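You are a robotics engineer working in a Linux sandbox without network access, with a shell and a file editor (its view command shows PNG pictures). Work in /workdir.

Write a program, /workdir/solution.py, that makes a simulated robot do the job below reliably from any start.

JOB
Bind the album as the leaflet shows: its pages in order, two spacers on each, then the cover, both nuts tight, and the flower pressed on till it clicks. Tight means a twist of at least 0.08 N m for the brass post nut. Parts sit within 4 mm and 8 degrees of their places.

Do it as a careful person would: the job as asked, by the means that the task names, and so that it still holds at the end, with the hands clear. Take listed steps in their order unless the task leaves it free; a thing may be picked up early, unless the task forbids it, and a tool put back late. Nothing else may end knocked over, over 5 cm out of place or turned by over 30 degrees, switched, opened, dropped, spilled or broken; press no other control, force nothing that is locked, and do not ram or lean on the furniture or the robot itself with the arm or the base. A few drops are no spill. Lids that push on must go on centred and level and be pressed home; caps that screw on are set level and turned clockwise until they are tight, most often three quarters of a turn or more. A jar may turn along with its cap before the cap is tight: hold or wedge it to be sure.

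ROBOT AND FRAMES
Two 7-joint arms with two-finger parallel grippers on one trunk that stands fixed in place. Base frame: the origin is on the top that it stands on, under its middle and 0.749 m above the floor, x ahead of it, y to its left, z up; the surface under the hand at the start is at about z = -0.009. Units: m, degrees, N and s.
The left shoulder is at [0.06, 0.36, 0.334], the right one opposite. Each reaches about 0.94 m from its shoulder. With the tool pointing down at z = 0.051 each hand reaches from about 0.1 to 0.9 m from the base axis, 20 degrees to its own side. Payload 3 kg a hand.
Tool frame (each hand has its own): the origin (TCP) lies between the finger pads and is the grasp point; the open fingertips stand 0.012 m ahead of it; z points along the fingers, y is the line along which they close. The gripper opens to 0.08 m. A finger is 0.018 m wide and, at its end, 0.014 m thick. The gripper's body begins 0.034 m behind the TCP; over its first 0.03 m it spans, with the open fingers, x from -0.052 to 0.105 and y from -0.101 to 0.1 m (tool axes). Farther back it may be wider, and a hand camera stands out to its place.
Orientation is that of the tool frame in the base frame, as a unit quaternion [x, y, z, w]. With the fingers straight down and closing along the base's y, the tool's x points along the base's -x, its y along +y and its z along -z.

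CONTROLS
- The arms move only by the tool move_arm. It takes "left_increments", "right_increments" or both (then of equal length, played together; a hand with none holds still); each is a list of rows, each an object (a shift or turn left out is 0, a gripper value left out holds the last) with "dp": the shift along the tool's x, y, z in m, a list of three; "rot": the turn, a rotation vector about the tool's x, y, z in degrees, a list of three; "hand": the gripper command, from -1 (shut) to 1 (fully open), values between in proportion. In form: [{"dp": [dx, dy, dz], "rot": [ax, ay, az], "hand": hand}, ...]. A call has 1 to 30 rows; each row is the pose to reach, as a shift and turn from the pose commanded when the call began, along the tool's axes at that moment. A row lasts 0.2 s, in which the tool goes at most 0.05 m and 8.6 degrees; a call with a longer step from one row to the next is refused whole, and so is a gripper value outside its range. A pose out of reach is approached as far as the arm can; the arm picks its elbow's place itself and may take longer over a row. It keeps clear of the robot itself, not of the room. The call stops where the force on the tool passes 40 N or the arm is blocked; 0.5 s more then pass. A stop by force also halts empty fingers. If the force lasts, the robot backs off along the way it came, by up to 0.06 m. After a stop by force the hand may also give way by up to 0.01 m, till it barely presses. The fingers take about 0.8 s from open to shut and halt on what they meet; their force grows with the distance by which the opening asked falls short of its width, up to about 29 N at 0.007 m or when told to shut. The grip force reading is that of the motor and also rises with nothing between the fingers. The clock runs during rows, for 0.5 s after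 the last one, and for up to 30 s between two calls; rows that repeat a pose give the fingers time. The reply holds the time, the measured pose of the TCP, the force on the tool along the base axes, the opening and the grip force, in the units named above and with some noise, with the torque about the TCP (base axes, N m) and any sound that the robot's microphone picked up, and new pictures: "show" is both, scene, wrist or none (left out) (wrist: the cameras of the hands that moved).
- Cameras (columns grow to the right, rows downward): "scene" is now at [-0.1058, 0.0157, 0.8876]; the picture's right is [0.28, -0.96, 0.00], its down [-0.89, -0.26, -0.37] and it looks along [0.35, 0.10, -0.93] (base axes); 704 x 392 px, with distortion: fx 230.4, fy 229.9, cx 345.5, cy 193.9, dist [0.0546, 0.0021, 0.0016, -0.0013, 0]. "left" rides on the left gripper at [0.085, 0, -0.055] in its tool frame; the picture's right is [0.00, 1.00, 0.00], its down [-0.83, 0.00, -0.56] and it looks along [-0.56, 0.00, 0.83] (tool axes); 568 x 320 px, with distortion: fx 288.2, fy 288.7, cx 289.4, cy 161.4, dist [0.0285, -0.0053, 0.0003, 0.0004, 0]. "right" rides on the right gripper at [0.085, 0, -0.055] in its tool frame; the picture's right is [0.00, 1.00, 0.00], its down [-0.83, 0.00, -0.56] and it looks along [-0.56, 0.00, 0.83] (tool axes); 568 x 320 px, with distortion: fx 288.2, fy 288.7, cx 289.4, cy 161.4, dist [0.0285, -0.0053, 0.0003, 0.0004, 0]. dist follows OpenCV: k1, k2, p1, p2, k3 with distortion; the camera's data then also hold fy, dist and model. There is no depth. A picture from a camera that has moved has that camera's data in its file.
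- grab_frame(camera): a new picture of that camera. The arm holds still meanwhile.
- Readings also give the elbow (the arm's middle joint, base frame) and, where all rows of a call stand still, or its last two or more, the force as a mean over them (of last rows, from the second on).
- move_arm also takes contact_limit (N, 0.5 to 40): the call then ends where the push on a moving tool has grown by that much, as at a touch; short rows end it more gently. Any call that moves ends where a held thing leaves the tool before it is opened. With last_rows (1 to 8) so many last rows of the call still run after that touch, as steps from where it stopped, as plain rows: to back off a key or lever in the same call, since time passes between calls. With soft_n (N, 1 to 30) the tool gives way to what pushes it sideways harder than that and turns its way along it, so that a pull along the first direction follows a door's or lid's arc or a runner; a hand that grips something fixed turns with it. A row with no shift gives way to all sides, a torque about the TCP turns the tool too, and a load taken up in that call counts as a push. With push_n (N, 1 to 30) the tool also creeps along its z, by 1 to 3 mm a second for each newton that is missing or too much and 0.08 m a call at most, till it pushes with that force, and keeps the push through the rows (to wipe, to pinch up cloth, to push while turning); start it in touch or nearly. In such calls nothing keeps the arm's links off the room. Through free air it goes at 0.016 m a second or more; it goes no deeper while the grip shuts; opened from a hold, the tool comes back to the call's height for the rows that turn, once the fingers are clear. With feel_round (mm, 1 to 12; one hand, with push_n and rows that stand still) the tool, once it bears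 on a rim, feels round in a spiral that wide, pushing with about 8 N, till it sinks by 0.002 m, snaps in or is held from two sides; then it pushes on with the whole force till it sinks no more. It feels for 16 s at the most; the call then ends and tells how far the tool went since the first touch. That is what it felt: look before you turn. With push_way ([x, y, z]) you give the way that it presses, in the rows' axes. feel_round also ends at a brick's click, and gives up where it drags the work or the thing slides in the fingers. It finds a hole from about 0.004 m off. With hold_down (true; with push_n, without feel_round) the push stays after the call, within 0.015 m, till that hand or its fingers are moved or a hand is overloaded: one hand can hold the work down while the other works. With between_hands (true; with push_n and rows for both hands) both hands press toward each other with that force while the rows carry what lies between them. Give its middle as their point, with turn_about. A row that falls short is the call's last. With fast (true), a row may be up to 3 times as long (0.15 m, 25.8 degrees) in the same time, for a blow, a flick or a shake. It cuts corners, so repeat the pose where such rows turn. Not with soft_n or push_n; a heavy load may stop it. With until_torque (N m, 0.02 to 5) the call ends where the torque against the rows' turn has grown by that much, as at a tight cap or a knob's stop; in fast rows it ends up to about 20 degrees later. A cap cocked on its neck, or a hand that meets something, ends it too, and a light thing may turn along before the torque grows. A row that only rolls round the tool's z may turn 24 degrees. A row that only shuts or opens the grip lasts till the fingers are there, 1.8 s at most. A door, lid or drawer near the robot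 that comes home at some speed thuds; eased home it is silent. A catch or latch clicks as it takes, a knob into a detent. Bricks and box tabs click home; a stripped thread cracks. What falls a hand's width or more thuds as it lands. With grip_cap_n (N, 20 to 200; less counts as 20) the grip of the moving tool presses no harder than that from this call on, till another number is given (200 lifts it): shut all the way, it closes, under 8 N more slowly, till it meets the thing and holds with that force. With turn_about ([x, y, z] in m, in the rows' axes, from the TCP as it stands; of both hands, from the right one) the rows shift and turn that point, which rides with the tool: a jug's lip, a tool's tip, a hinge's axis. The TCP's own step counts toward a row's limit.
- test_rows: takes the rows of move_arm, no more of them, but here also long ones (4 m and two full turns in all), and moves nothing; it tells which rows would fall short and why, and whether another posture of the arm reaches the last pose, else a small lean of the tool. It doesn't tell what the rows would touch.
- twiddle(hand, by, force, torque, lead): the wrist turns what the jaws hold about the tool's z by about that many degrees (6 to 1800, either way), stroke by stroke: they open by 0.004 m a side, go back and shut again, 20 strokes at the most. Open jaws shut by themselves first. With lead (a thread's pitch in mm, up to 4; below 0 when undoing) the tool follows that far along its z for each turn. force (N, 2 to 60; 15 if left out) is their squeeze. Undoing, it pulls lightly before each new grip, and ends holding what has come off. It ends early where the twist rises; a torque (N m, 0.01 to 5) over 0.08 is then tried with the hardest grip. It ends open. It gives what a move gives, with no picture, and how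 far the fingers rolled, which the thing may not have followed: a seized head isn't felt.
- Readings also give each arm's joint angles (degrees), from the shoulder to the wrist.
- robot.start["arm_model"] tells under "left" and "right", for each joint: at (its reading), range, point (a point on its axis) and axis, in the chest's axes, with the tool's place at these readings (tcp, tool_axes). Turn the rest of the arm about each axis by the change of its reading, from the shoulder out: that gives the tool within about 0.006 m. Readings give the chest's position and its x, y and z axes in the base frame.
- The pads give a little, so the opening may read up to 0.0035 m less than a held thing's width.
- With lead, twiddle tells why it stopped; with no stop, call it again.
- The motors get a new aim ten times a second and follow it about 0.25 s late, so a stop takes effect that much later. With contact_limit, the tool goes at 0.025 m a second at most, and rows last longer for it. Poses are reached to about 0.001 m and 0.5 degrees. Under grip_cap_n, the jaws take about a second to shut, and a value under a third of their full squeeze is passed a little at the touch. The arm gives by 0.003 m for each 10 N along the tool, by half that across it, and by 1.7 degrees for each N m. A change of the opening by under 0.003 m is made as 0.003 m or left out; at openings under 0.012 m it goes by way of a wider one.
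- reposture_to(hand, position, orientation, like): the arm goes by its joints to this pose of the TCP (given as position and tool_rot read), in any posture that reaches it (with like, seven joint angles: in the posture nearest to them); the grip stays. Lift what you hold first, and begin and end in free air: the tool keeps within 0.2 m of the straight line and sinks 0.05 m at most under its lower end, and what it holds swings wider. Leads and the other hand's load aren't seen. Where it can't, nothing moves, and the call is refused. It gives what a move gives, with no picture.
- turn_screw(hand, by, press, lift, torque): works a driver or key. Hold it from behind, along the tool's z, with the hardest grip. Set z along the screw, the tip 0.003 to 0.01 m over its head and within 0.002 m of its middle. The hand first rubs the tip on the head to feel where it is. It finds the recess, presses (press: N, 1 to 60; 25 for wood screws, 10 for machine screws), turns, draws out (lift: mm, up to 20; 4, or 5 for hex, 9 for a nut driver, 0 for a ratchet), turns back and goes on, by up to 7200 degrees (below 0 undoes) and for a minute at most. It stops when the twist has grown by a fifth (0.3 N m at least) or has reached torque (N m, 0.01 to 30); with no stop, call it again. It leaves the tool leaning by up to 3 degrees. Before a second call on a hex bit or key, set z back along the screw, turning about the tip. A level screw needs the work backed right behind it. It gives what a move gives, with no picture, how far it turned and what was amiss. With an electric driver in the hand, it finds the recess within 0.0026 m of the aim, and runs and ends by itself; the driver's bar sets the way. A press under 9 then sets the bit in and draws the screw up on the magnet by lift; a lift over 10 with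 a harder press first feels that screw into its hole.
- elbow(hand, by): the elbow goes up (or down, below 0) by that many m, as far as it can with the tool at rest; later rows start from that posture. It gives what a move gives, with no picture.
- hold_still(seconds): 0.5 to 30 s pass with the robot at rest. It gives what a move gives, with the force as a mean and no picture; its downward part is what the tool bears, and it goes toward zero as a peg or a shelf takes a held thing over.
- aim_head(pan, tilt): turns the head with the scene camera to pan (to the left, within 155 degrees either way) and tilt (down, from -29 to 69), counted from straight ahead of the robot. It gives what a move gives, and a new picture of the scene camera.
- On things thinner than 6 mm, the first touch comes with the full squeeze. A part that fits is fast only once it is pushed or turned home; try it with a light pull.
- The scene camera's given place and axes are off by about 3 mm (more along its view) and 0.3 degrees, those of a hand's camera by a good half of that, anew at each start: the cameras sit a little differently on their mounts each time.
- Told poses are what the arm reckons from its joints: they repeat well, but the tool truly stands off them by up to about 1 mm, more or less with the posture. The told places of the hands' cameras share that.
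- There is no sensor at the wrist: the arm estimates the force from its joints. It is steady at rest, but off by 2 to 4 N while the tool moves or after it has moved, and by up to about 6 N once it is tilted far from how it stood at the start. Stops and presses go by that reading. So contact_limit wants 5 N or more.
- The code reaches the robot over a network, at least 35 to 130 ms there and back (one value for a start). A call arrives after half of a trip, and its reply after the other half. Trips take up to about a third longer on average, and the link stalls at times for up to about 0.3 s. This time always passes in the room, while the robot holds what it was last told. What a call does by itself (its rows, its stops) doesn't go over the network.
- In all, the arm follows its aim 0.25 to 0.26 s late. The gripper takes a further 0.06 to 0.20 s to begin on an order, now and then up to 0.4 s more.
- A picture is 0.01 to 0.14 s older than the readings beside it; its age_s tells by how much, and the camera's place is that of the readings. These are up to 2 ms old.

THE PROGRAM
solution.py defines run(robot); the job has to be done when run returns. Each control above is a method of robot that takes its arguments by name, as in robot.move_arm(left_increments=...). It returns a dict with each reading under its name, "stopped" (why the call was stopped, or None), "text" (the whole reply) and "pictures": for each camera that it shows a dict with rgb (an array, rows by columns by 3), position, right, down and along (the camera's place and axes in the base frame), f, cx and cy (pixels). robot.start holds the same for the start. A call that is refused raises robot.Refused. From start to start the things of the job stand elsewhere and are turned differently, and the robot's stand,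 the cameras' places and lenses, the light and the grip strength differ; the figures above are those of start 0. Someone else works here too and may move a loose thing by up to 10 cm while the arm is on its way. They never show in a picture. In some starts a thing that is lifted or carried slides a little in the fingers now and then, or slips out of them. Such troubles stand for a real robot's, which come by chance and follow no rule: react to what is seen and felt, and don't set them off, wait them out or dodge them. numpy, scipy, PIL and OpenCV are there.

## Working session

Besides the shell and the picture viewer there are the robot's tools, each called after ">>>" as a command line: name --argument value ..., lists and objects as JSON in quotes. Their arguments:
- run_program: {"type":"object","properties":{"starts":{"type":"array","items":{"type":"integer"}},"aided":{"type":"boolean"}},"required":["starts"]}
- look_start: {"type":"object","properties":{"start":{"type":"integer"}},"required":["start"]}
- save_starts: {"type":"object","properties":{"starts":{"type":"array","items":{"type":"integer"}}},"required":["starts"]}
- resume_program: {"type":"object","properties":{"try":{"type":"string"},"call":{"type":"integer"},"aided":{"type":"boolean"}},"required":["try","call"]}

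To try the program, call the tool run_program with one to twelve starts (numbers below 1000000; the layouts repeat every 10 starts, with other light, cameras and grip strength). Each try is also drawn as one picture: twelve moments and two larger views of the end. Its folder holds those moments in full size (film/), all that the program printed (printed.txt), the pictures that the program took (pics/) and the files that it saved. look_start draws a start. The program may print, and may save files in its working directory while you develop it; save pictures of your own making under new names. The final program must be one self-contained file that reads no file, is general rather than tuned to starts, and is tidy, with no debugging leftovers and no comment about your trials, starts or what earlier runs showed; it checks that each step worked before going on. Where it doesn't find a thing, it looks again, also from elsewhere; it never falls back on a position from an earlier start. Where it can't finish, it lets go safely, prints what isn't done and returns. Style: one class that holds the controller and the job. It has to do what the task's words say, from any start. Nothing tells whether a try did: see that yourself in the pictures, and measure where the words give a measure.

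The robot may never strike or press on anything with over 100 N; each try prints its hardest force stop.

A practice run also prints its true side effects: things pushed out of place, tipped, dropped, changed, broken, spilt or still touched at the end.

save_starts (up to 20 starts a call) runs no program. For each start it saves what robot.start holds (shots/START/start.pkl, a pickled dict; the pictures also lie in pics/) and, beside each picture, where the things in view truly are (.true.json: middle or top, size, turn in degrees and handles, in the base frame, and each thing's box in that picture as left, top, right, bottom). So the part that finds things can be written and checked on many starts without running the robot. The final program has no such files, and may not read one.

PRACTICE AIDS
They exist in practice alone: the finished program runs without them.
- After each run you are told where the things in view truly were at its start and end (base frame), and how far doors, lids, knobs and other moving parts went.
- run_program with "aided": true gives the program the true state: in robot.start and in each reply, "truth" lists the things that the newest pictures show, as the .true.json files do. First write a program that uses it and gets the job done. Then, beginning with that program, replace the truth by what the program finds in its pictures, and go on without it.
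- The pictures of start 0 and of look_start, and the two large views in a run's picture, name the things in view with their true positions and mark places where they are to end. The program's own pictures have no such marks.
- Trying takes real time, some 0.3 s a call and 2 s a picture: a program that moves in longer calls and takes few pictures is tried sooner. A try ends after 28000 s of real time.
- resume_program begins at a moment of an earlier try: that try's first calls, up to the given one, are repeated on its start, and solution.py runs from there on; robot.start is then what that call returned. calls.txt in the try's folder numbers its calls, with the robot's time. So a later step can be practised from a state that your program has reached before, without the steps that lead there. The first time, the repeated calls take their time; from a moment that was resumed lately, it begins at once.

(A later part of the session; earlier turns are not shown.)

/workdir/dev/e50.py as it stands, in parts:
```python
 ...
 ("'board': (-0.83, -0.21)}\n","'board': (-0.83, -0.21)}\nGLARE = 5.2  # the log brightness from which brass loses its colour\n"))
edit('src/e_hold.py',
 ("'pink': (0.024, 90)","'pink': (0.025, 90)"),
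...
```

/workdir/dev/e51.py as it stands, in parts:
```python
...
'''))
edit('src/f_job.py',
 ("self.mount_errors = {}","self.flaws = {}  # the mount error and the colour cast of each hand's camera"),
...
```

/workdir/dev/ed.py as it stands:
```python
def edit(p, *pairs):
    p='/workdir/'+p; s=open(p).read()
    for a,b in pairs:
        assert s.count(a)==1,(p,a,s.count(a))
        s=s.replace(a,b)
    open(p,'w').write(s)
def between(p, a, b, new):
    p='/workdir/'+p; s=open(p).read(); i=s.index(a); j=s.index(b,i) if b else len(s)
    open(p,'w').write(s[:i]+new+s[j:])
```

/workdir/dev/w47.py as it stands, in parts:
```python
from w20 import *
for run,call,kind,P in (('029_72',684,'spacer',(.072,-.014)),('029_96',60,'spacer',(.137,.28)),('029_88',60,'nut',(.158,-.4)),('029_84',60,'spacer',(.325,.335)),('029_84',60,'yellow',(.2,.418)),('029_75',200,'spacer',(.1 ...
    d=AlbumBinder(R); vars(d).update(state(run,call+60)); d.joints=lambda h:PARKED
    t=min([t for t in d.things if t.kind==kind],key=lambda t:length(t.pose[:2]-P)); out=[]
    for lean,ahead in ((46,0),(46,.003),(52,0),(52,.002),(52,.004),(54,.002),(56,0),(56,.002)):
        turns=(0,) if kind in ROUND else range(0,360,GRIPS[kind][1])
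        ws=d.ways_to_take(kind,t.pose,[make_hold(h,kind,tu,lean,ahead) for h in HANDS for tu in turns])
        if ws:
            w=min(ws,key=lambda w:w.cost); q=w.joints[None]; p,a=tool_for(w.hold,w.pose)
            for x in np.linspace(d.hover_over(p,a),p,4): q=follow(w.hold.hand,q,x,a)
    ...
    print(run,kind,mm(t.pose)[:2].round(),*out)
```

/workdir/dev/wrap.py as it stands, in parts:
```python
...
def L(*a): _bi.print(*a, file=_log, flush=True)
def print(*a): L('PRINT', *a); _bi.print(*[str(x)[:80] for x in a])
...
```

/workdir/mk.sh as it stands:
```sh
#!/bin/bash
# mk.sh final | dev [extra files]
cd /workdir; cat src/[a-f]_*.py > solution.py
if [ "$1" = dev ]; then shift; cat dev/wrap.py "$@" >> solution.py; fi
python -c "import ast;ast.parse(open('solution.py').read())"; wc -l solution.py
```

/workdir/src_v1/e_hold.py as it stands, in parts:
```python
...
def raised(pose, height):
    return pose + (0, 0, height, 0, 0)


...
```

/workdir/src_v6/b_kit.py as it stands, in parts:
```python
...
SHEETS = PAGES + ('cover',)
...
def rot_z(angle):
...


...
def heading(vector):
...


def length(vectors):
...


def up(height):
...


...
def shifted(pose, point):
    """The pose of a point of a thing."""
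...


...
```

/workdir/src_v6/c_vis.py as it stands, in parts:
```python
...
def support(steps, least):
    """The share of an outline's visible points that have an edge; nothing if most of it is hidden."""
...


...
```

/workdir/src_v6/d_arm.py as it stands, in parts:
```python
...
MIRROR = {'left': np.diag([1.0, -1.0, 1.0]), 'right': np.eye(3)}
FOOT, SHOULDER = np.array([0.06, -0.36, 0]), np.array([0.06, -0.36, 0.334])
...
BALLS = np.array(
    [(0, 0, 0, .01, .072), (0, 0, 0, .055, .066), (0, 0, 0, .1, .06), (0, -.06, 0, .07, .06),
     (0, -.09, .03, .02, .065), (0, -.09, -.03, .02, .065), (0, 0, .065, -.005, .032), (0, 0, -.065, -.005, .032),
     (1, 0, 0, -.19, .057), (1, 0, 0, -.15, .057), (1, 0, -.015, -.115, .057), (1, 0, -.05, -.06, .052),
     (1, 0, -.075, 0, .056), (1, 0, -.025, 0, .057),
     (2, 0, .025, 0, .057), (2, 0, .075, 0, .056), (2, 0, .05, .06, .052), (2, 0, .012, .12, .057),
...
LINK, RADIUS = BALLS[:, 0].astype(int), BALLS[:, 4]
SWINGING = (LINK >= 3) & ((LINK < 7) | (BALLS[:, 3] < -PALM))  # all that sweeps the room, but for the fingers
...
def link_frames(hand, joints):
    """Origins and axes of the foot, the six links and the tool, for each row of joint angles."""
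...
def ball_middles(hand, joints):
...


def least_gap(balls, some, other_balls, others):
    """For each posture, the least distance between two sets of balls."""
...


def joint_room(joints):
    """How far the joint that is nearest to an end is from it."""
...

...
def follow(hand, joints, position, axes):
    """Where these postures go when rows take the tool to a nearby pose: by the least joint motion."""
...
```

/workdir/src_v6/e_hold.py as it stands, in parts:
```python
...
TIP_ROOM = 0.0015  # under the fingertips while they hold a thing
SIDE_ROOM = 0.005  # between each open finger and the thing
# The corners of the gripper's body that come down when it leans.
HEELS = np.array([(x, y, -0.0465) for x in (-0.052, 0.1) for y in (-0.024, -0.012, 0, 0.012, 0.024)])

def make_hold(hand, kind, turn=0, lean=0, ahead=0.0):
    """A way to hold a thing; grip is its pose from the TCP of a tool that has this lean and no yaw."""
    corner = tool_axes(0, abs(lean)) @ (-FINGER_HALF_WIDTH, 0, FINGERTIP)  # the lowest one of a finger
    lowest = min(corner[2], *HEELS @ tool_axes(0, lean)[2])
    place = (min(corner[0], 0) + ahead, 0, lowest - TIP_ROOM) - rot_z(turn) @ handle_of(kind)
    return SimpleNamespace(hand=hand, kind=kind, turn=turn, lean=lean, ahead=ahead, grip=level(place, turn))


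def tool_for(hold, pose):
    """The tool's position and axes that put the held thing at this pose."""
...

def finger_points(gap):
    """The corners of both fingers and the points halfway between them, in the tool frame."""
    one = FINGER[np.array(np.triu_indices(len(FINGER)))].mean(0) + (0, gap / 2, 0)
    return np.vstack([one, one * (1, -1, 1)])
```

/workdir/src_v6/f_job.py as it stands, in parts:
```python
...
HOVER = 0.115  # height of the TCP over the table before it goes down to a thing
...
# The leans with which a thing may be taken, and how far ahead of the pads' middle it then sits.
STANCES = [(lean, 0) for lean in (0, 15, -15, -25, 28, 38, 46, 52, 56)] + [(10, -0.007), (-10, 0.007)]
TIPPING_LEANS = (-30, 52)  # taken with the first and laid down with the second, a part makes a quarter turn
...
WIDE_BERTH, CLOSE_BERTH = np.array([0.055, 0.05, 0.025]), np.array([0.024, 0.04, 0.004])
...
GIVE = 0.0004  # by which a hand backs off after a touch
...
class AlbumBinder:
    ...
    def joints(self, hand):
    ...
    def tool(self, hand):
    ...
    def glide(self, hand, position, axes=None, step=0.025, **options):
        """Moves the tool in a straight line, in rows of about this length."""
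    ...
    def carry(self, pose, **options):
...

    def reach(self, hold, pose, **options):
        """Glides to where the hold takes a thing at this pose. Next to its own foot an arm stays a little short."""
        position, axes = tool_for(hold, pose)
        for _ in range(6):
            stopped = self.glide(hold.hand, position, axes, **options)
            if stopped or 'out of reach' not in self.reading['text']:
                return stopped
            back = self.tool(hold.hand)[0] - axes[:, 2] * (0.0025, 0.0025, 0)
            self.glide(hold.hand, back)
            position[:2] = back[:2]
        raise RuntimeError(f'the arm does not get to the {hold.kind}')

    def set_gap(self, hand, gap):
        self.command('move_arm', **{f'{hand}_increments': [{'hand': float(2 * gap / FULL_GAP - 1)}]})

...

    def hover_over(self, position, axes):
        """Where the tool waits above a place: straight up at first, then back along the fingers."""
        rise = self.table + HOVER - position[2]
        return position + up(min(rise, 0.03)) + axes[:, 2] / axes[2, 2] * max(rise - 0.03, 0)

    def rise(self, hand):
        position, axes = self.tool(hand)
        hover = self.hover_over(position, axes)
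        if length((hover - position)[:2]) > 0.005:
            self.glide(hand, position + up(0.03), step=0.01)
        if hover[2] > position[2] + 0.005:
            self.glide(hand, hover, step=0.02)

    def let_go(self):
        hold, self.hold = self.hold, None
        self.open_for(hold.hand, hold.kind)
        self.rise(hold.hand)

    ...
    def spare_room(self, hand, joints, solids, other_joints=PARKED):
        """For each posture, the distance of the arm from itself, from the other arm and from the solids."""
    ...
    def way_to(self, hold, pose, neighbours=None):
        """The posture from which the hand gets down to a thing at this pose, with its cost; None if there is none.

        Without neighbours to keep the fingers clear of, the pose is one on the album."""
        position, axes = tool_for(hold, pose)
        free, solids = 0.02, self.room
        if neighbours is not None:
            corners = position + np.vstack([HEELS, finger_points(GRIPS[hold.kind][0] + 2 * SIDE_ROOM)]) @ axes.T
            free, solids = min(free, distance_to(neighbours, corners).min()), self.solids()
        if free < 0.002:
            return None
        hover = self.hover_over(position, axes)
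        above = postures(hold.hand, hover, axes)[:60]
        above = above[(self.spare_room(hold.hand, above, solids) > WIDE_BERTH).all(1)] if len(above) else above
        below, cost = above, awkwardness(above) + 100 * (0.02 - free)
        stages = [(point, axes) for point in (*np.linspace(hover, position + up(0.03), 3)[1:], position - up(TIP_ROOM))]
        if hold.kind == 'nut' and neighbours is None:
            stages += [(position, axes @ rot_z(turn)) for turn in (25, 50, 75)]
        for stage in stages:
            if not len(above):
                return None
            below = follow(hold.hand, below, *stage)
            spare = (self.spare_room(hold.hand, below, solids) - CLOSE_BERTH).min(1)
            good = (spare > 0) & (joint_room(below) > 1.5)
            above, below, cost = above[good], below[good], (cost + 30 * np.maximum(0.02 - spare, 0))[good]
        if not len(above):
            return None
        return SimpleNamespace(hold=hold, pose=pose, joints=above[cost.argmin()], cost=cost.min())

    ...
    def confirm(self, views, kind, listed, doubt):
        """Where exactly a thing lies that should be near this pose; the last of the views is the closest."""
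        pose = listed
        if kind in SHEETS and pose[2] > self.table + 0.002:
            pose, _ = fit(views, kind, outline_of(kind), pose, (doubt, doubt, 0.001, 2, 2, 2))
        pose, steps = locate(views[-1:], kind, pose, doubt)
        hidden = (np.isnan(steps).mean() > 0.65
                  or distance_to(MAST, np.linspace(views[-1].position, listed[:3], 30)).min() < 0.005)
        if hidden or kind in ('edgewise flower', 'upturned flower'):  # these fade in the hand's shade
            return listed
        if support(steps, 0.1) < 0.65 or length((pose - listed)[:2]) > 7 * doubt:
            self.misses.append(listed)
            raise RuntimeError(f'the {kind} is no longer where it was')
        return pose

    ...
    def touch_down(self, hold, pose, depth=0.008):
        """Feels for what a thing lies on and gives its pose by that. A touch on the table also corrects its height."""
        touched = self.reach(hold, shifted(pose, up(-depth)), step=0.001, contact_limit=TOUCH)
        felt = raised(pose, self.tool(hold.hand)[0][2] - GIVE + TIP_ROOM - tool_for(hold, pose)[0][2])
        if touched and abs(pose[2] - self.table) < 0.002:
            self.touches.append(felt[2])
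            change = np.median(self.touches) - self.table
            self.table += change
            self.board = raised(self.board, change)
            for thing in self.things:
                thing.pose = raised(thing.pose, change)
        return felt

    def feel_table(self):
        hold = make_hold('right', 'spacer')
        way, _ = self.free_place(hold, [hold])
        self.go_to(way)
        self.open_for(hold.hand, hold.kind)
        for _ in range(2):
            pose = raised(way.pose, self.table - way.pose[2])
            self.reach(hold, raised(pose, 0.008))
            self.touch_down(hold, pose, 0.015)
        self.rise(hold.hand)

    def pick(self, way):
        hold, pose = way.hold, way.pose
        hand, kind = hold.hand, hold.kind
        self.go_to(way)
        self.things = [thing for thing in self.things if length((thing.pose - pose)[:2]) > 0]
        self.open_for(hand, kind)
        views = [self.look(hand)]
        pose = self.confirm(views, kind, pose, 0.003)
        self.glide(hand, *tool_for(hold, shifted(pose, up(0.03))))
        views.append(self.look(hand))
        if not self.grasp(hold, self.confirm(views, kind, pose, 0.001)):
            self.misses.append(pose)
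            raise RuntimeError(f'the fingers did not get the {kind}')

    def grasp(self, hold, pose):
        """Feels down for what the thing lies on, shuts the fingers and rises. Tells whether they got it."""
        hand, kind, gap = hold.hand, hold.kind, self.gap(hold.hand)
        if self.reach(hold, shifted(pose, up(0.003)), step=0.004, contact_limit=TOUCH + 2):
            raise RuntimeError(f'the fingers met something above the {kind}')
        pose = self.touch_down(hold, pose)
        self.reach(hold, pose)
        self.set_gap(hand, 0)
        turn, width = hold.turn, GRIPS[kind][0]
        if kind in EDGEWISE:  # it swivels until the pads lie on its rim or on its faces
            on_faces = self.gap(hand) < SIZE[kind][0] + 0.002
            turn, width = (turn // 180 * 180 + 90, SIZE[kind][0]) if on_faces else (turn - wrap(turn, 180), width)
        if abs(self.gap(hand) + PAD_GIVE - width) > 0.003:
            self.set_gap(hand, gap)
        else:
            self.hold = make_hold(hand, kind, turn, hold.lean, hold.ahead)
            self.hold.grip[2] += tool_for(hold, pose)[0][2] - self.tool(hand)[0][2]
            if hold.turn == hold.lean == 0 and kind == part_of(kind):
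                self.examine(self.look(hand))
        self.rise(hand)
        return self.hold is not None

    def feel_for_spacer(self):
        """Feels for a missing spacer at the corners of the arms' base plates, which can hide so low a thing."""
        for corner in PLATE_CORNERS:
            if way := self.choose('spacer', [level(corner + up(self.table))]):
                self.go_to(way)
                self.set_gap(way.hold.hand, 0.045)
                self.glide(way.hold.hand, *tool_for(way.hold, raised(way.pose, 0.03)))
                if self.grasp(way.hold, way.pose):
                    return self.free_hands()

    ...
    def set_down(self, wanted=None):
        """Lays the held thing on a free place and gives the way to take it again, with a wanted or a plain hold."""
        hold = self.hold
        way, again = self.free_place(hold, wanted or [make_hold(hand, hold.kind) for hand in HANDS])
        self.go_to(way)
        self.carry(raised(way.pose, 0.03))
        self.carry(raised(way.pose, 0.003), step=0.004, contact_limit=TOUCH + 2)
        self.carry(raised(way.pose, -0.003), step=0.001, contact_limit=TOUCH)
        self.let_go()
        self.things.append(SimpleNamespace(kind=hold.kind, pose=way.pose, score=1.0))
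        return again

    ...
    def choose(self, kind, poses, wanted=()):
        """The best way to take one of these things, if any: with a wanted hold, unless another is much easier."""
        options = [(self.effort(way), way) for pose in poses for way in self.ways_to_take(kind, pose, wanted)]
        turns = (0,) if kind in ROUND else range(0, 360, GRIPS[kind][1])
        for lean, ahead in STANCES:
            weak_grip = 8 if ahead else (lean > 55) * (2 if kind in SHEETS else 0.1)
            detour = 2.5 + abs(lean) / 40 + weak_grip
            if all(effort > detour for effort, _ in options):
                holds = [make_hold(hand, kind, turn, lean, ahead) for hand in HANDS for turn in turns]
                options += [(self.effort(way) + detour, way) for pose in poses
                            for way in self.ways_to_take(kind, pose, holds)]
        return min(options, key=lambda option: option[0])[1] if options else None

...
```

```bash
cd /workdir/dev; cat > w49.py <<'E'
from w import *
A=[]
for f in sorted(glob.glob('/workdir/runs/02[269]_start*/log.txt')):
    for l in open(f):
        if m:=re.match(r'  #(\d+) move_arm (\w+) .* t [\d.]+ \[(.*?)\] F.* q \[(.*?)\]',l):
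            q=np.array(m.group(4).split(),float); p=np.array(m.group(3).split(),float); h=m.group(2)
            if q[3]<158: continue
            o,a=link_frames(h,q); q=follow(h,q[None],p/1000,a[0,7]); b=ball_middles(h,q)
            r=least_gap(b,SWINGING&(LINK>=5),b,LINK<=2)[0]
            D=length(b[0,:,None]-b[0])-RADIUS[:,None]-RADIUS; D[~(SWINGING&(LINK>=5))]=9; D[:,LINK>2]=9; i,j=np.unravel_index(D.argmin(),D.shape)
            if r<.045 or 'would meet' in l: A.append(('would meet' in l,round(r*1000),round(np.degrees(np.arccos(-a[0,7,2,2]))),round(p[2]),int(i),int(j),h[0],int(q[0,0]),int(q[0,2]),int(q[0,6]),f[14:25][-2:]))
import collections
for meet in (1,0):
    G=collections.defaultdict(list)
    for a in A:
        if a[0]==meet: G[(a[4],a[5])].append(a)
    for k,v in G.items(): print(meet,BALLS[k[0]],BALLS[k[1]],len(v),np.percentile([a[1] for a in v],[0,20,50,80,100]),sorted({(a[2],a[3]//10*10,a[1]) for a in v if a[3]<20 and a[1]<38})[:14])
E
OMP_NUM_THREADS=1 python3 w49.py
```

```text
1 [ 7.     0.09   0.    -0.064  0.025] [ 1.     0.     0.    -0.19   0.057] 182 [30. 37. 44. 47. 53.] []
1 [ 7.     0.09   0.    -0.064  0.025] [ 1.     0.     0.    -0.15   0.057] 20 [47.  49.8 52.  58.  60. ] []
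1 [ 7.     0.09   0.    -0.064  0.025] [0.   0.   0.   0.1  0.06] 39 [31. 33. 37. 40. 46.] [(37, 10, 36), (38, 0, 35), (41, 10, 31), (48, 10, 32), (49, 10, 34), (51, 0, 37), (52, 0, 33), (52, 0, 37), (52, 10, 31), (52, 10, 32), (52, 10, 33), (52, 10, 37), (53, 10, 32), (53, 10, 35)]
1 [ 7.     0.    -0.077 -0.058  0.025] [ 0.     0.    -0.065 -0.005  0.032] 5 [31.  31.  34.  41.2 42. ] []
1 [ 7.     0.     0.077 -0.058  0.025] [0.    0.    0.    0.055 0.066] 2 [43.  43.2 43.5 43.8 44. ] []
1 [ 7.     0.     0.077 -0.058  0.025] [0.    0.    0.    0.01  0.072] 2 [41. 41. 41. 41. 41.] []
1 [ 7.     0.     0.077 -0.058  0.025] [ 0.     0.     0.065 -0.005  0.032] 3 [34.  36.8 41.  42.2 43. ] [(55, 10, 34)]
1 [ 7.     0.    -0.04  -0.058  0.025] [ 0.    -0.09  -0.03   0.02   0.065] 4 [26. 26. 26. 26. 26.] []
0 [ 7.     0.09   0.    -0.064  0.025] [ 1.     0.     0.    -0.19   0.057] 109 [30.  34.6 39.  41.  45. ] []
0 [ 7.     0.09   0.    -0.064  0.025] [0.   0.   0.   0.1  0.06] 325 [30. 35. 38. 41. 45.] [(37, 0, 35), (37, 0, 37), (37, 10, 36), (38, 0, 35), (38, 0, 36), (38, 10, 37), (42, 10, 34), (42, 10, 35), (42, 10, 36), (48, 10, 33), (48, 10, 34), (51, 0, 30), (51, 0, 33), (51, 0, 37)]
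0 [ 7.     0.    -0.077 -0.058  0.025] [ 0.     0.    -0.065 -0.005  0.032] 20 [25.  26.  32.5 36.4 43. ] [(55, 10, 26), (56, 10, 25), (56, 10, 35), (57, 0, 34), (57, 10, 30), (57, 10, 32), (57, 10, 33), (57, 10, 36)]
0 [ 7.     0.     0.077 -0.058  0.025] [0.    0.    0.    0.055 0.066] 1 [44. 44. 44. 44. 44.] []
0 [ 7.     0.     0.077 -0.058  0.025] [0.    0.    0.    0.01  0.072] 7 [41.  41.  42.  43.6 44. ] []
0 [ 7.     0.     0.077 -0.058  0.025] [ 0.     0.     0.065 -0.005  0.032] 5 [36.  36.8 37.  37.8 41. ] [(56, 10, 36), (56, 10, 37)]
0 [ 7.     0.    -0.04  -0.058  0.025] [ 0.    -0.09  -0.03   0.02   0.065] 5 [24.  24.  24.  37.6 44. ] [(56, 10, 24), (56, 10, 36)]
```

```bash
cd /workdir; grep "^  #92[67]\|^  #934" runs/029_start72/log.txt | sed 's/.*TEXT//' | cut -c1-400; sed -n 932,935p runs/029_start72/calls.txt | cut -c1-100; cat > dev/x3.py <<'E'
def experiment(d):
    p, a = d.tool('left'); L('RESULT', p, d.joints('left'))
    def test(name, shift, turn=(0, 0, 0)):
        r = d.robot.r.test_rows(left_increments=[{'dp': (np.array(shift) @ a).tolist(), 'rot': list(turn)}]); L('RESULT', name, shift, turn, r['text'][:200].replace('\n', ' | '))
    for s in ((.02, 0, 0), (.003, 0, 0), (.02, 0, .02), (.04, 0, .02), (0, 0, -.005), (0, -.02, 0), (0, .02, 0), (.015, -.015, 0), (.015, -.015, .015), (0, 0, .02), (-.01, -.01, 0)): test('s', s)
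    for t in ((0, 5, 0), (0, -5, 0), (5, 0, 0), (-5, 0, 0)): test('t', (0, 0, 0), t)
E
./mk.sh dev dev/x3.py
```

```text
 left hand out of reach, approached as far as the arm can: row 2 (row 2: the arm would meet the robot's body; short by 0.006 m and 0.0 degrees) 
 left hand out of reach, approached as far as the arm can: row 1 (row 1: the arm would meet the robot's body; short by 0.018 m and 0.0 degrees) 
 left hand out of reach, approached as far as the arm can: row 1 (row 1: the arm would meet the robot's body; short by 0.017 m and 0.0 degrees) 
932 1493.3 s move_arm
933 1494.2 s move_arm
934 1495.4 s move_arm
935 1496.3 s move_arm
1634 solution.py
```

>>> resume_program --try "029_start72" --call 934 --aided true

```text
start 72: the program ran to its end; ended at 1494 s after 15 calls; force stops 0; side effects: none; picture: runs/030_start72/film.png
truly, at the start (base frame, m): pink album page middle [0.419, 0.423, 0.001], turned -133.0 degrees; brown spacer middle [0.427, -0.118, 0.0], turned -143.0 degrees; yellow album page middle [0.252, 0.336, 0.001], turned 9.0 degrees; brown spacer middle [0.279, 0.036, 0.0], turned 86.0 degrees; brown spacer middle [0.246, -0.062, 0.0], turned 82.0 degrees; green album page middle [0.35, -0.273, 0.001], turned 141.0 degrees; brown spacer middle [0.134, 0.038, 0.0], turned -64.0 degrees; brown spacer middle [0.258, -0.157, 0.0], turned 113.0 degrees; blue album page middle [0.256, 0.47, 0.001], turned 90.0 degrees; brown spacer middle [0.166, 0.077, 0.0], turned -111.0 degrees; brown spacer middle [0.226, -0.028, 0.0], turned -66.0 degrees; orange album page middle [0.11, 0.179, 0.001], turned -126.0 degrees; brown spacer middle [0.463, -0.166, 0.0], turned 27.0 degrees; teal front cover middle [0.372, -0.012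, 0.001], turned -83.0 degrees; brass post nut middle [0.338, -0.129, 0.001], turned 97.0 degrees; brass post nut middle [0.222, -0.208, 0.001], turned 45.0 degrees
truly, at the end (base frame, m): pink album page middle [0.319, 0.171, 0.01], turned -88.0 degrees; yellow album page middle [0.319, 0.17, 0.02], turned -89.0 degrees; green album page middle [0.319, 0.171, 0.03], turned -89.0 degrees; blue album page middle [0.319, 0.171, 0.04], turned -89.0 degrees; orange album page middle [0.32, 0.171, 0.05], turned -88.0 degrees; teal front cover middle [0.372, -0.012, 0.001], turned -83.0 degrees; brass post nut middle [0.338, -0.129, 0.001], turned 97.0 degrees; brass post nut middle [0.222, -0.208, 0.001], turned 45.0 degrees; white flower middle [0.225, -0.267, 0.0], turned -166.0 degrees; teal back board middle [0.319, 0.17, 0.033], turned -89.0 degrees; teal shadow case middle [0.343, -0.8, 0.026], turned -89.0 degrees; white glazed frame middle [0.337, -0.542, 0.002], turned -88.0 degrees; album leaflet middle [0.565, 0.097, 0.128], turned -87.0 degrees
```

```bash
cd /workdir; grep -h "RESULT\|Error" runs/030*/log.txt | cut -c8-230
```

```text
[0.1585 0.2822 0.0241] [  3.7  20.6  12.8 165.3  13.7  49.6   3.7]
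s (0.02, 0, 0) (0, 0, 0) every row is in reach
s (0.003, 0, 0) (0, 0, 0) every row is in reach
s (0.02, 0, 0.02) (0, 0, 0) left hand would fall short: row 1 (row 1: the arm would meet the robot's body; short by 0.028 m and 0.0 degrees; another posture of the arm reaches the last pose)
s (0.04, 0, 0.02) (0, 0, 0) every row is in reach
s (0, 0, -0.005) (0, 0, 0) every row is in reach
s (0, -0.02, 0) (0, 0, 0) every row is in reach
s (0, 0.02, 0) (0, 0, 0) left hand would fall short: row 1 (row 1: the arm would meet the robot's body; short by 0.02 m and 0.0 degrees; no clear posture reaches the last pose from here)
s (0.015, -0.015, 0) (0, 0, 0) every row is in reach
s (0.015, -0.015, 0.015) (0, 0, 0) left hand would fall short: row 1 (row 1: the arm would meet the robot's body; short by 0.023 m and 0.0 degrees; another posture of the arm reaches the last pose)
s (0, 0, 0.02) (0, 0, 0) left hand would fall short: row 1 (row 1: the arm would meet the robot's body; short by 0.02 m and 0.0 degrees; no clear posture reaches the last pose from here; it does with the tool turned by [12.
s (-0.01, -0.01, 0) (0, 0, 0) left hand would fall short: row 1 (row 1: the arm would meet the robot's body; short by 0.014 m and 0.0 degrees; no clear posture reaches the last pose from here)
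t (0, 0, 0) (0, 5, 0) every row is in reach
t (0, 0, 0) (0, -5, 0) left hand would fall short: row 1 (row 1: the arm would meet the robot's body; short by 0.0 m and 3.0 degrees; no clear posture reaches the last pose from here; it does with the tool turned by [0.0, 1
t (0, 0, 0) (5, 0, 0) every row is in reach
t (0, 0, 0) (-5, 0, 0) every row is in reach
```

```bash
cd /workdir/dev; cat > e52.py <<'E'
from ed import *
between('src/f_job.py','    def reach(self, hold','    def set_gap','''    def reach(self, hand, position, axes, **options):
        """Glides where the arm's own foot may be in the way: the tool goes round it and may stay a little short."""
        foot = MIRROR[hand] @ FOOT
        for _ in range(8):
            stopped = self.glide(hand, position, axes, **options)
            if stopped or 'out of reach' not in self.reading['text']:
                return stopped
            back = self.tool(hand)[0] + rot_z(heading(position - foot)) @ (0.002, 0, 0)
            self.glide(hand, back)
            position = max(position, np.r_[back[:2], position[2]], key=lambda point: length(point - foot))
        return 'out of reach'

''')
between('src/f_job.py','    def hover_over','    def let_go','''    def hover_over(self, position, axes):
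        return withdrawn(position, axes, self.table + HOVER - position[2])

    def rise(self, hand):
        position, axes = self.tool(hand)
        hover = self.hover_over(position, axes)
        if hover[2] > position[2] + CLOSE and length((hover - position)[:2]) > 0.005:
            self.reach(hand, withdrawn(position, axes), axes, step=0.01)
        if hover[2] > position[2] + 0.005:
            self.reach(hand, hover, axes, step=0.02)

    def approach(self, hold, pose):
        position, axes = tool_for(hold, pose)
        self.reach(hold.hand, withdrawn(position, axes), axes)

''')
edit('src/e_hold.py',
("SIDE_ROOM = 0.005  # between each open finger and the thing\n","SIDE_ROOM = 0.005  # between each open finger and the thing\nCLOSE = 0.03  # the height over its goal from which the tool goes down slowly\n"),
("def finger_points(gap):",'''def withdrawn(position, axes, rise=CLOSE):
    """Where the tool is when it has risen from a place: steeply at first, then back along the fingers."""
    return position + up(rise) + axes[:, 2] / axes[2, 2] * (1, 1, 0) * (rise - 0.65 * min(rise, CLOSE))


def finger_points(gap):'''))
edit('src/f_job.py',
("(0, 15, -15, -25, 28, 38, 46, 52, 56)] + [","(0, 15, -15, -25, 28, 38, 46, 51, 54)] + [(56, 0.002), "),
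("""            weak_grip = 8 if ahead else (lean > 55) * (2 if kind in SHEETS else 0.1)
            detour = 2.5 + abs(lean) / 40 + weak_grip
""","""            detour = 2.5 + abs(lean) / 40 + 1000 * abs(ahead)
"""),
("np.linspace(hover, position + up(0.03), 3)[1:], position - up(TIP_ROOM))]","np.linspace(hover, withdrawn(position, axes), 3)[1:],\n                                              position - up(TIP_ROOM))]"),
("""            spare = (self.spare_room(hold.hand, below, solids) - CLOSE_BERTH).min(1)
            good = (spare > 0) & (joint_room(below) > 1.5)
            above, below, cost = above[good], below[good], (cost + 30 * np.maximum(0.02 - spare, 0))[good]
""","""            spare = self.spare_room(hold.hand, below, solids) - CLOSE_BERTH
            cost = cost + 30 * np.maximum(0.02 - spare.min(1), 0) + 300 * np.maximum(0.013 - spare[:, 0], 0)
            good = (spare > 0).all(1) & (joint_room(below) > 1.5)
            above, below, cost = above[good], below[good], cost[good]
"""),
("touched = self.reach(hold, shifted(pose, up(-depth)),","touched = self.reach(hold.hand, *tool_for(hold, shifted(pose, up(-depth))),"),
("            self.reach(hold, raised(pose, 0.008))\n","            self.glide(hold.hand, *tool_for(hold, raised(pose, 0.008)))\n"),
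("        self.glide(hand, *tool_for(hold, shifted(pose, up(0.03))))\n","        self.approach(hold, pose)\n"),
("if self.reach(hold, shifted(pose, up(0.003)),","if self.reach(hand, *tool_for(hold, shifted(pose, up(0.003))),"),
("        self.reach(hold, pose)\n","        self.reach(hand, *tool_for(hold, pose))\n"),
("                self.glide(way.hold.hand, *tool_for(way.hold, raised(way.pose, 0.03)))\n","                self.approach(way.hold, way.pose)\n"),
("        self.carry(raised(way.pose, 0.03))\n","        self.approach(hold, way.pose)\n"))
E
python3 e52.py; sed -i "s/('029_72',684/('029_82',300/; s/for lean,ahead in (.*/for lean,ahead in STANCES[5:10]:/" w47.py; OMP_NUM_THREADS=1 python3 w47.py; cd ..; grep -n "PRINT.*nut\|^PICK.*upturned" runs/029_start75/log.txt | cut -c1-130; grep -B2 "PRINT.*upturned" runs/029_start75/log.txt | grep "grab\|fit" | cut -c1-170
```

```text
029_82 spacer [ 72. -13.] 51/0:l3.21[166   5] 54/0:l2.85[159  10] 56/2:l2.99[161  10]
029_96 spacer [136. 280.] 46/0:l10.14[14 19] 51/0:l4.49[25 13] 54/0:l2.24[32 10] 56/2:l1.40[34 10]
029_88 nut [ 158. -401.] 54/0:r5.16[26 10] 56/2:r4.20[29 10]
029_84 spacer [324. 335.] 51/0:l3.64[96 13] 54/0:l3.46[114  10] 56/2:l3.49[96 10]
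029_84 yellow [201. 417.] 51/0:l3.21[29 15] 54/0:l1.12[35 12] 56/2:l0.43[38 12]
029_75 spacer [ 167. -405.] 51/0:r3.05[29 13] 54/0:r1.11[35 10] 56/2:r0.54[38 10]
029_73 flower [ 148. -253.] 46/0:r0.22[41 19] 51/0:r0.38[52 13] 54/0:r0.48[58 10] 56/2:r0.48[61 10]
1133:PRINT Trouble with the far nut: the nut slipped out of the fingers
1175:PICK left upturned nut turn 0 lean -30 [ 367.66 -249.45  -10.2   225.      0.      0.  ] cost 2.39 [call 728 t 1017.9 cpu 245
1184:PRINT Trouble with the far nut: the upturned nut is no longer where it was
1231:PICK right upturned nut turn 0 lean -30 [ 368.4  -248.42  -10.2   225.      0.      0.  ] cost 2.09 [call 773 t 1092.1 cpu 26
1239:PRINT Trouble with the far nut: the upturned nut is no longer where it was
1372:PRINT Trouble with the near nut: no nut is within reach
1410:PICK right upturned nut turn 0 lean -30 [ 367.91 -249.45  -10.2   225.      0.      0.  ] cost 2.01 [call 911 t 1428.1 cpu 31
1419:PRINT Trouble with the near nut: the upturned nut is no longer where it was
1466:PICK right upturned nut turn 0 lean -30 [ 368.33 -248.6   -10.2   210.      0.      0.  ] cost 1.93 [call 957 t 1506.2 cpu 32
  #734 grab_frame left
   fit upturned nut [ 368.98 -246.47  -10.2   225.      0.      0.  ] d [0.95 0.77 0.   0.   0.   0.  ] sup 0.57/0.27 vis 1.00 med 0.28
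  #778 grab_frame right
   fit upturned nut [ 367.32 -249.16  -10.2   225.      0.      0.  ] d [-0.16 -0.6   0.    0.    0.    0.  ] sup 0.60/0.20 vis 1.00 med 0.23
  #917 grab_frame right
   fit upturned nut [ 366.94 -249.66  -10.2   225.      0.      0.  ] d [-0.26 -0.72  0.    0.    0.    0.  ] sup 0.63/0.23 vis 1.00 med 0.25
```

```bash
cd /workdir/dev; python3 - <<'E'
from ed import *
edit('src/e_hold.py',
("    place = (min(corner[0], 0) + ahead, 0, lowest - TIP_ROOM)","    room = TIP_ROOM if lean < 50 else TIP_ROOM / 3\n    place = (min(corner[0], 0) + ahead, 0, lowest - room)"),
("ahead=ahead, grip","ahead=ahead, room=room, grip"))
edit('src/f_job.py',("46, 51, 54)] + [(56, 0.002)","46, 51, 55)] + [(57, 0.002)"),
("position - up(TIP_ROOM))]","position - up(hold.room))]"),("- GIVE + TIP_ROOM -","- GIVE + hold.room -"))
E
OMP_NUM_THREADS=1 python3 w47.py; cd ..; C=2 S=1 ./pp 029_75 732 734 776 778
```

```text
029_82 spacer [ 72. -13.] 51/0:l3.37[157   4] 55/0:l2.82[160   9] 57/2:l2.96[161   9]
029_96 spacer [136. 280.] 46/0:l10.14[14 19] 51/0:l4.49[25 12] 55/0:l1.52[34  9] 57/2:l0.68[37  9]
029_88 nut [ 158. -401.] 55/0:r4.35[28  9] 57/2:r3.51[31  9]
029_84 spacer [324. 335.] 55/0:l3.39[115   9] 57/2:l3.37[96  9]
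029_84 yellow [201. 417.] 51/0:l3.22[28 14] 55/0:l0.43[37 11] 57/2:l0.43[40 11]
029_75 spacer [ 167. -405.] 51/0:r3.06[29 12] 55/0:r0.54[37  9] 57/2:r0.54[40  9]
029_73 flower [ 148. -253.] 46/0:r0.22[41 19] 51/0:r0.38[52 12] 55/0:r0.48[60  9] 57/2:r0.48[63  9]
```

View /workdir/v/a.png

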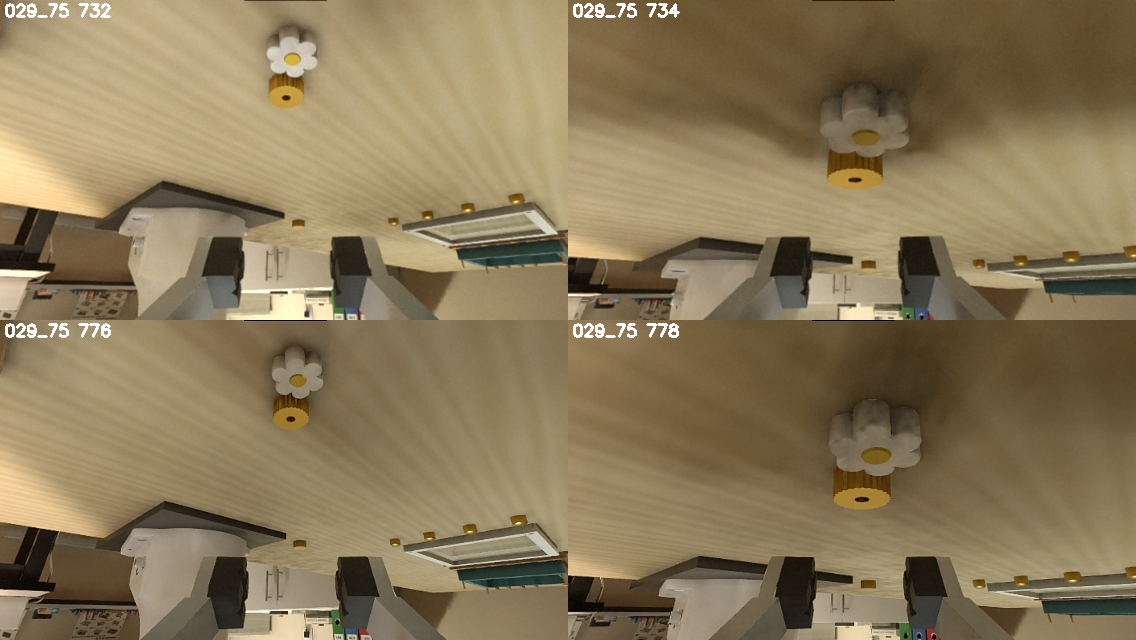

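```bash
cd /workdir/dev; python3 - <<'E'
from ed import *
edit('src/f_job.py',
("""        hidden = (np.isnan(steps).mean() > 0.65
""","""        hidden = (np.isnan(steps).mean() > 0.65 or len(views) > 1 and 0.4 < support(steps, 0.1) < 0.65
"""))
E
cd ..; n=$(grep "^PICK.*flower" runs/029_start82/log.txt | tail -1 | sed 's/.*call //; s/ .*//'); W=170 ./lg 029_82 $((n+12)) 9999 | grep -v "rep \|dp: .-\?0.[0-9], -\?[45][09]" | head -34
```

```text
 #748 grab_frame left
 #749 left {n: 2, dp: [1.2, -49.8, 0.2]} t 1334.4 [299. 128.5 113.9] F [-0.9, -2.0, 2.4] T -0.03 gap 0.0236 q [ 46 -7 -2 168 -1 19 -134] 
 #750 grab_frame left
EXAMINE [call 750 t 1334.4 cpu 118]
 fit any [ 0.44 -0.03 -13.5 0.08 0. 0. ] d [ 0.1 -0.1 0. 1.5 0. 0. ] sup 0.88/0.26 vis 0.71 med 0.26
 examine -> True
 fit any [302.46 129.77 67.31 -88.65 0. 0. ] d [4.08 0.76 1.01 0. 0. 0. ] sup 1.00/1.00 vis 1.00 med 0.88
SET_ON [ 302.46 129.77 66.3 -178.65 0. 0. ] [call 750 t 1334.4 cpu 118]
 #751 left {n: 3, dp: [3.9, -1.2, 22.1]} t 1335.8 [303.5 130.6 92.6] F [0.0, -0.7, 2.2] T 0.01 gap 0.0236 q [ 46 -2 -3 168 -1 14 -135] 
 #752 left {n: 1, dp: [-0.6, 0.8, 5.8]} t 1336.7 [302.8 129.3 86.4] F [-0.5, -0.4, 1.8] T 0.03 gap 0.0236 q [ 46 0 -2 167 0 12 -135] 
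 #753 left {n: 1, dp: [0.1, -0.5, 3.6]} t 1337.5 [302.9 129.6 82.1] F [-0.7, -0.7, 2.2] T 0.0 gap 0.0236 q [ 46 1 -2 167 1 12 -136] 
 #754 left {cl: 7, n: 9, dp: [0.0, -0.2, 8.8]} t 1339.9 [303.1 129.6 75.6] F [-1.6, -1.6, 6.8] T 0.05 gap 0.0236 q [ 46 3 -2 167 2 10 -137] 
DEPTH_BELOW [ 302.46 129.77 66.3 -178.65 0. 0. ] [call 754 t 1339.9 cpu 118]
 #755 grab_frame left
EXAMINE [call 755 t 1339.9 cpu 118]
 fit any [ 0.27 0.08 -13.5 -0.6 0. 0. ] d [-0.17 0.1 0. -0.68 0. 0. ] sup 0.97/0.50 vis 0.71 med 0.40
 examine -> True
 depth_below -> 0.0041992478165745264
LET_GO [call 755 t 1339.9 cpu 118]
 #756 left {n: 1, hand: -0.1} t 1341.9 [303.4 129.5 76.2] F [-1.0, -0.6, 1.7] T 0.03 gap 0.0347 q [ 46 2 -2 167 1 11 -137] 
 #757 left {n: 2, dp: [-0.1, -0.0, -38.1]} t 1343.0 [302.9 130.2 112.4] F [-0.2, -1.0, 1.1] T -0.04 gap 0.0347 q [ 45 -6 -2 168 0 19 -136] 
FIND_SEATED left flower turn 0 lean 0 [ 298.38 129.01 62.3 -178.65 0. 0. ] cost 0.72 0 [call 757 t 1343.0 cpu 118]
 #759 grab_frame left
 #761 grab_frame left
 fit flower [ 304.58 129.7 64.42 -179.44 0. 0. ] d [ 6.2 0.69 2.12 -0.79 0. 0. ] sup 0.98/0.96 vis 1.00 med 2.04
 find_seated -> None
PRINT Trouble with the flower: it is not in its place
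ADD flower [ 41. -21. 63.] [call 761 t 1345.5 cpu 119]
FIND_SEATED right flower turn 0 lean 0 [298.38 129.01 62.3 1.35 0. 0. ] cost 0.00 0 [call 761 t 1345.5 cpu 119]
 #767 grab_frame right
 #769 grab_frame right
 fit flower [303.08 129.69 64.49 0.82 0. 0. ] d [ 4.7 0.67 2.19 -0.54 0. 0. ] sup 0.98/0.97 vis 1.00 med 1.95
PRESS_FLOWER right flower turn 0 lean 0 [298.38 129.01 62.3 1.35 0. 0. ] cost 0.00 [303.08 129.69 64.49 0.82 0. 0. ] [call 769 t 1360.7 cpu 119]
 #770 right {n: 1, hand: -1.0} t 1362.1 [299.2 128.9 113. ] F [2.3, 0.2, 1.7] T 0.03 gap 0.0 q [ 62 20 2 128 -1 32 64] 
```

```bash
cd /workdir; n=$(grep "^PICK.*flower" runs/029_start98/log.txt | tail -1 | sed 's/.*call //; s/ .*//'); W=330 ./lg 029_98 $((n+8)) 9999 | grep "fit \|cl: \|->\|PRINT\|heard" | sed 's/ q \[.*\] / /; s/STOP stopped in row \([0-9]*\) the force on the tool changed.*/TOUCH\1/; s/ sup / s/; s/ vis.*//' | grep -v examine | cut -c1-150 | head -50
```

```text
 fit any [ 1.15 0.34 -13.4 -3.36 0. 0. ] d [ 1.15 0.34 -0. -3.36 0. 0. ] s0.91/0.15
 fit any [ 0.64 0.03 -13.4 -1.24 0. 0. ] d [-0.52 -0.31 0. 2.12 0. 0. ] s0.94/0.35
 fit any [ 328.99 -192.92 67.54 -87.91 0. 0. ] d [ 6.38 0.12 1.84 -0. 0. 0. ] s1.00/1.00
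 #1066 left {cl: 7, n: 10, dp: [-0.1, -0.3, 9.7]} t 1759.4 [ 329.7 -193.7 78. ] F [-0.9, -0.3, 1.7] T 0.11 gap 0.0241 TOUCH9
 fit any [ 0.53 0.11 -13.4 -0.93 0. 0. ] d [-0.11 0.07 0. 0.31 0. 0. ] s0.94/0.52
 depth_below -> 0.0010966153893092884
 fit any [ 0.54 0.19 -13.4 -0.81 0. 0. ] d [0.02 0.09 0. 0.12 0. 0. ] s0.88/0.32
 fit any [ 328.98 -193.25 66.15 -87.91 0. 0. ] d [ 6.37 -0.22 0.45 -0. 0. 0. ] s1.00/1.00
 #1076 left {cl: 7, n: 10, dp: [0.3, -0.5, 9.7]} t 1768.1 [ 328.6 -193.8 74.9] F [-3.3, 0.5, 3.7] T 0.11 gap 0.0241 
 fit any [ 0.53 0.05 -13.4 -0.84 0. 0. ] d [-0.01 -0.14 0. -0.03 0. 0. ] s0.94/0.50
 depth_below -> 0.004196405176470394
 fit flower [ 328.02 -193.48 63.18 -179.99 0. 0. ] d [ 5.41 -0.44 1.48 -2.08 0. 0. ] s0.96/0.93
 #1087 left {cl: 31, n: 30, dp: [0.3, -0.5, 23.7]} t 1782.7 [ 329. -193.9 82.4] F [-0.4, -1.3, 4.4] T -0.16 gap 0.0 TEXT heard: snap | stopped in row 
PRINT The album is bound.
```

```bash
cd /workdir && wc -l src/*.py && cat mk.sh && ls && grep -n "find_seated\|find_pins" src/*.py
```

```text
   13 src/a_head.py
  165 src/b_kit.py
  383 src/c_vis.py
  144 src/d_arm.py
   41 src/e_hold.py
  828 src/f_job.py
 1574 total
#!/bin/bash
# mk.sh final | dev [extra files]
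cd /workdir; cat src/[a-f]_*.py > solution.py
if [ "$1" = dev ]; then shift; cat dev/wrap.py "$@" >> solution.py; fi
python -c "import ast;ast.parse(open('solution.py').read())"; wc -l solution.py
dev
lg
mk.sh
pics
pp
runs
shots
solution.py
src
src_v1
src_v2
src_v3
src_v4
src_v5
src_v6
st
start0
v
src/c_vis.py:344:def find_pins(views, rough, tips, height):
src/f_job.py:419:    def find_seated(self, delivery, rise):
src/f_job.py:443:        pose = find_pins(self.look_twice(hand), shifted(self.board, middle + up(POST_TOP)), HOLES - middle,
src/f_job.py:680:        tip = find_pins(views, shifted(self.board, np.r_[place[:2], top]), [up(0)], free)
src/f_job.py:734:        if self.find_seated(delivery, 0) is None:
src/f_job.py:766:        pose = self.find_seated(delivery, rise) if self.in_doubt and self.brought else None
src/f_job.py:776:            pose = self.find_seated(delivery, rise)
```

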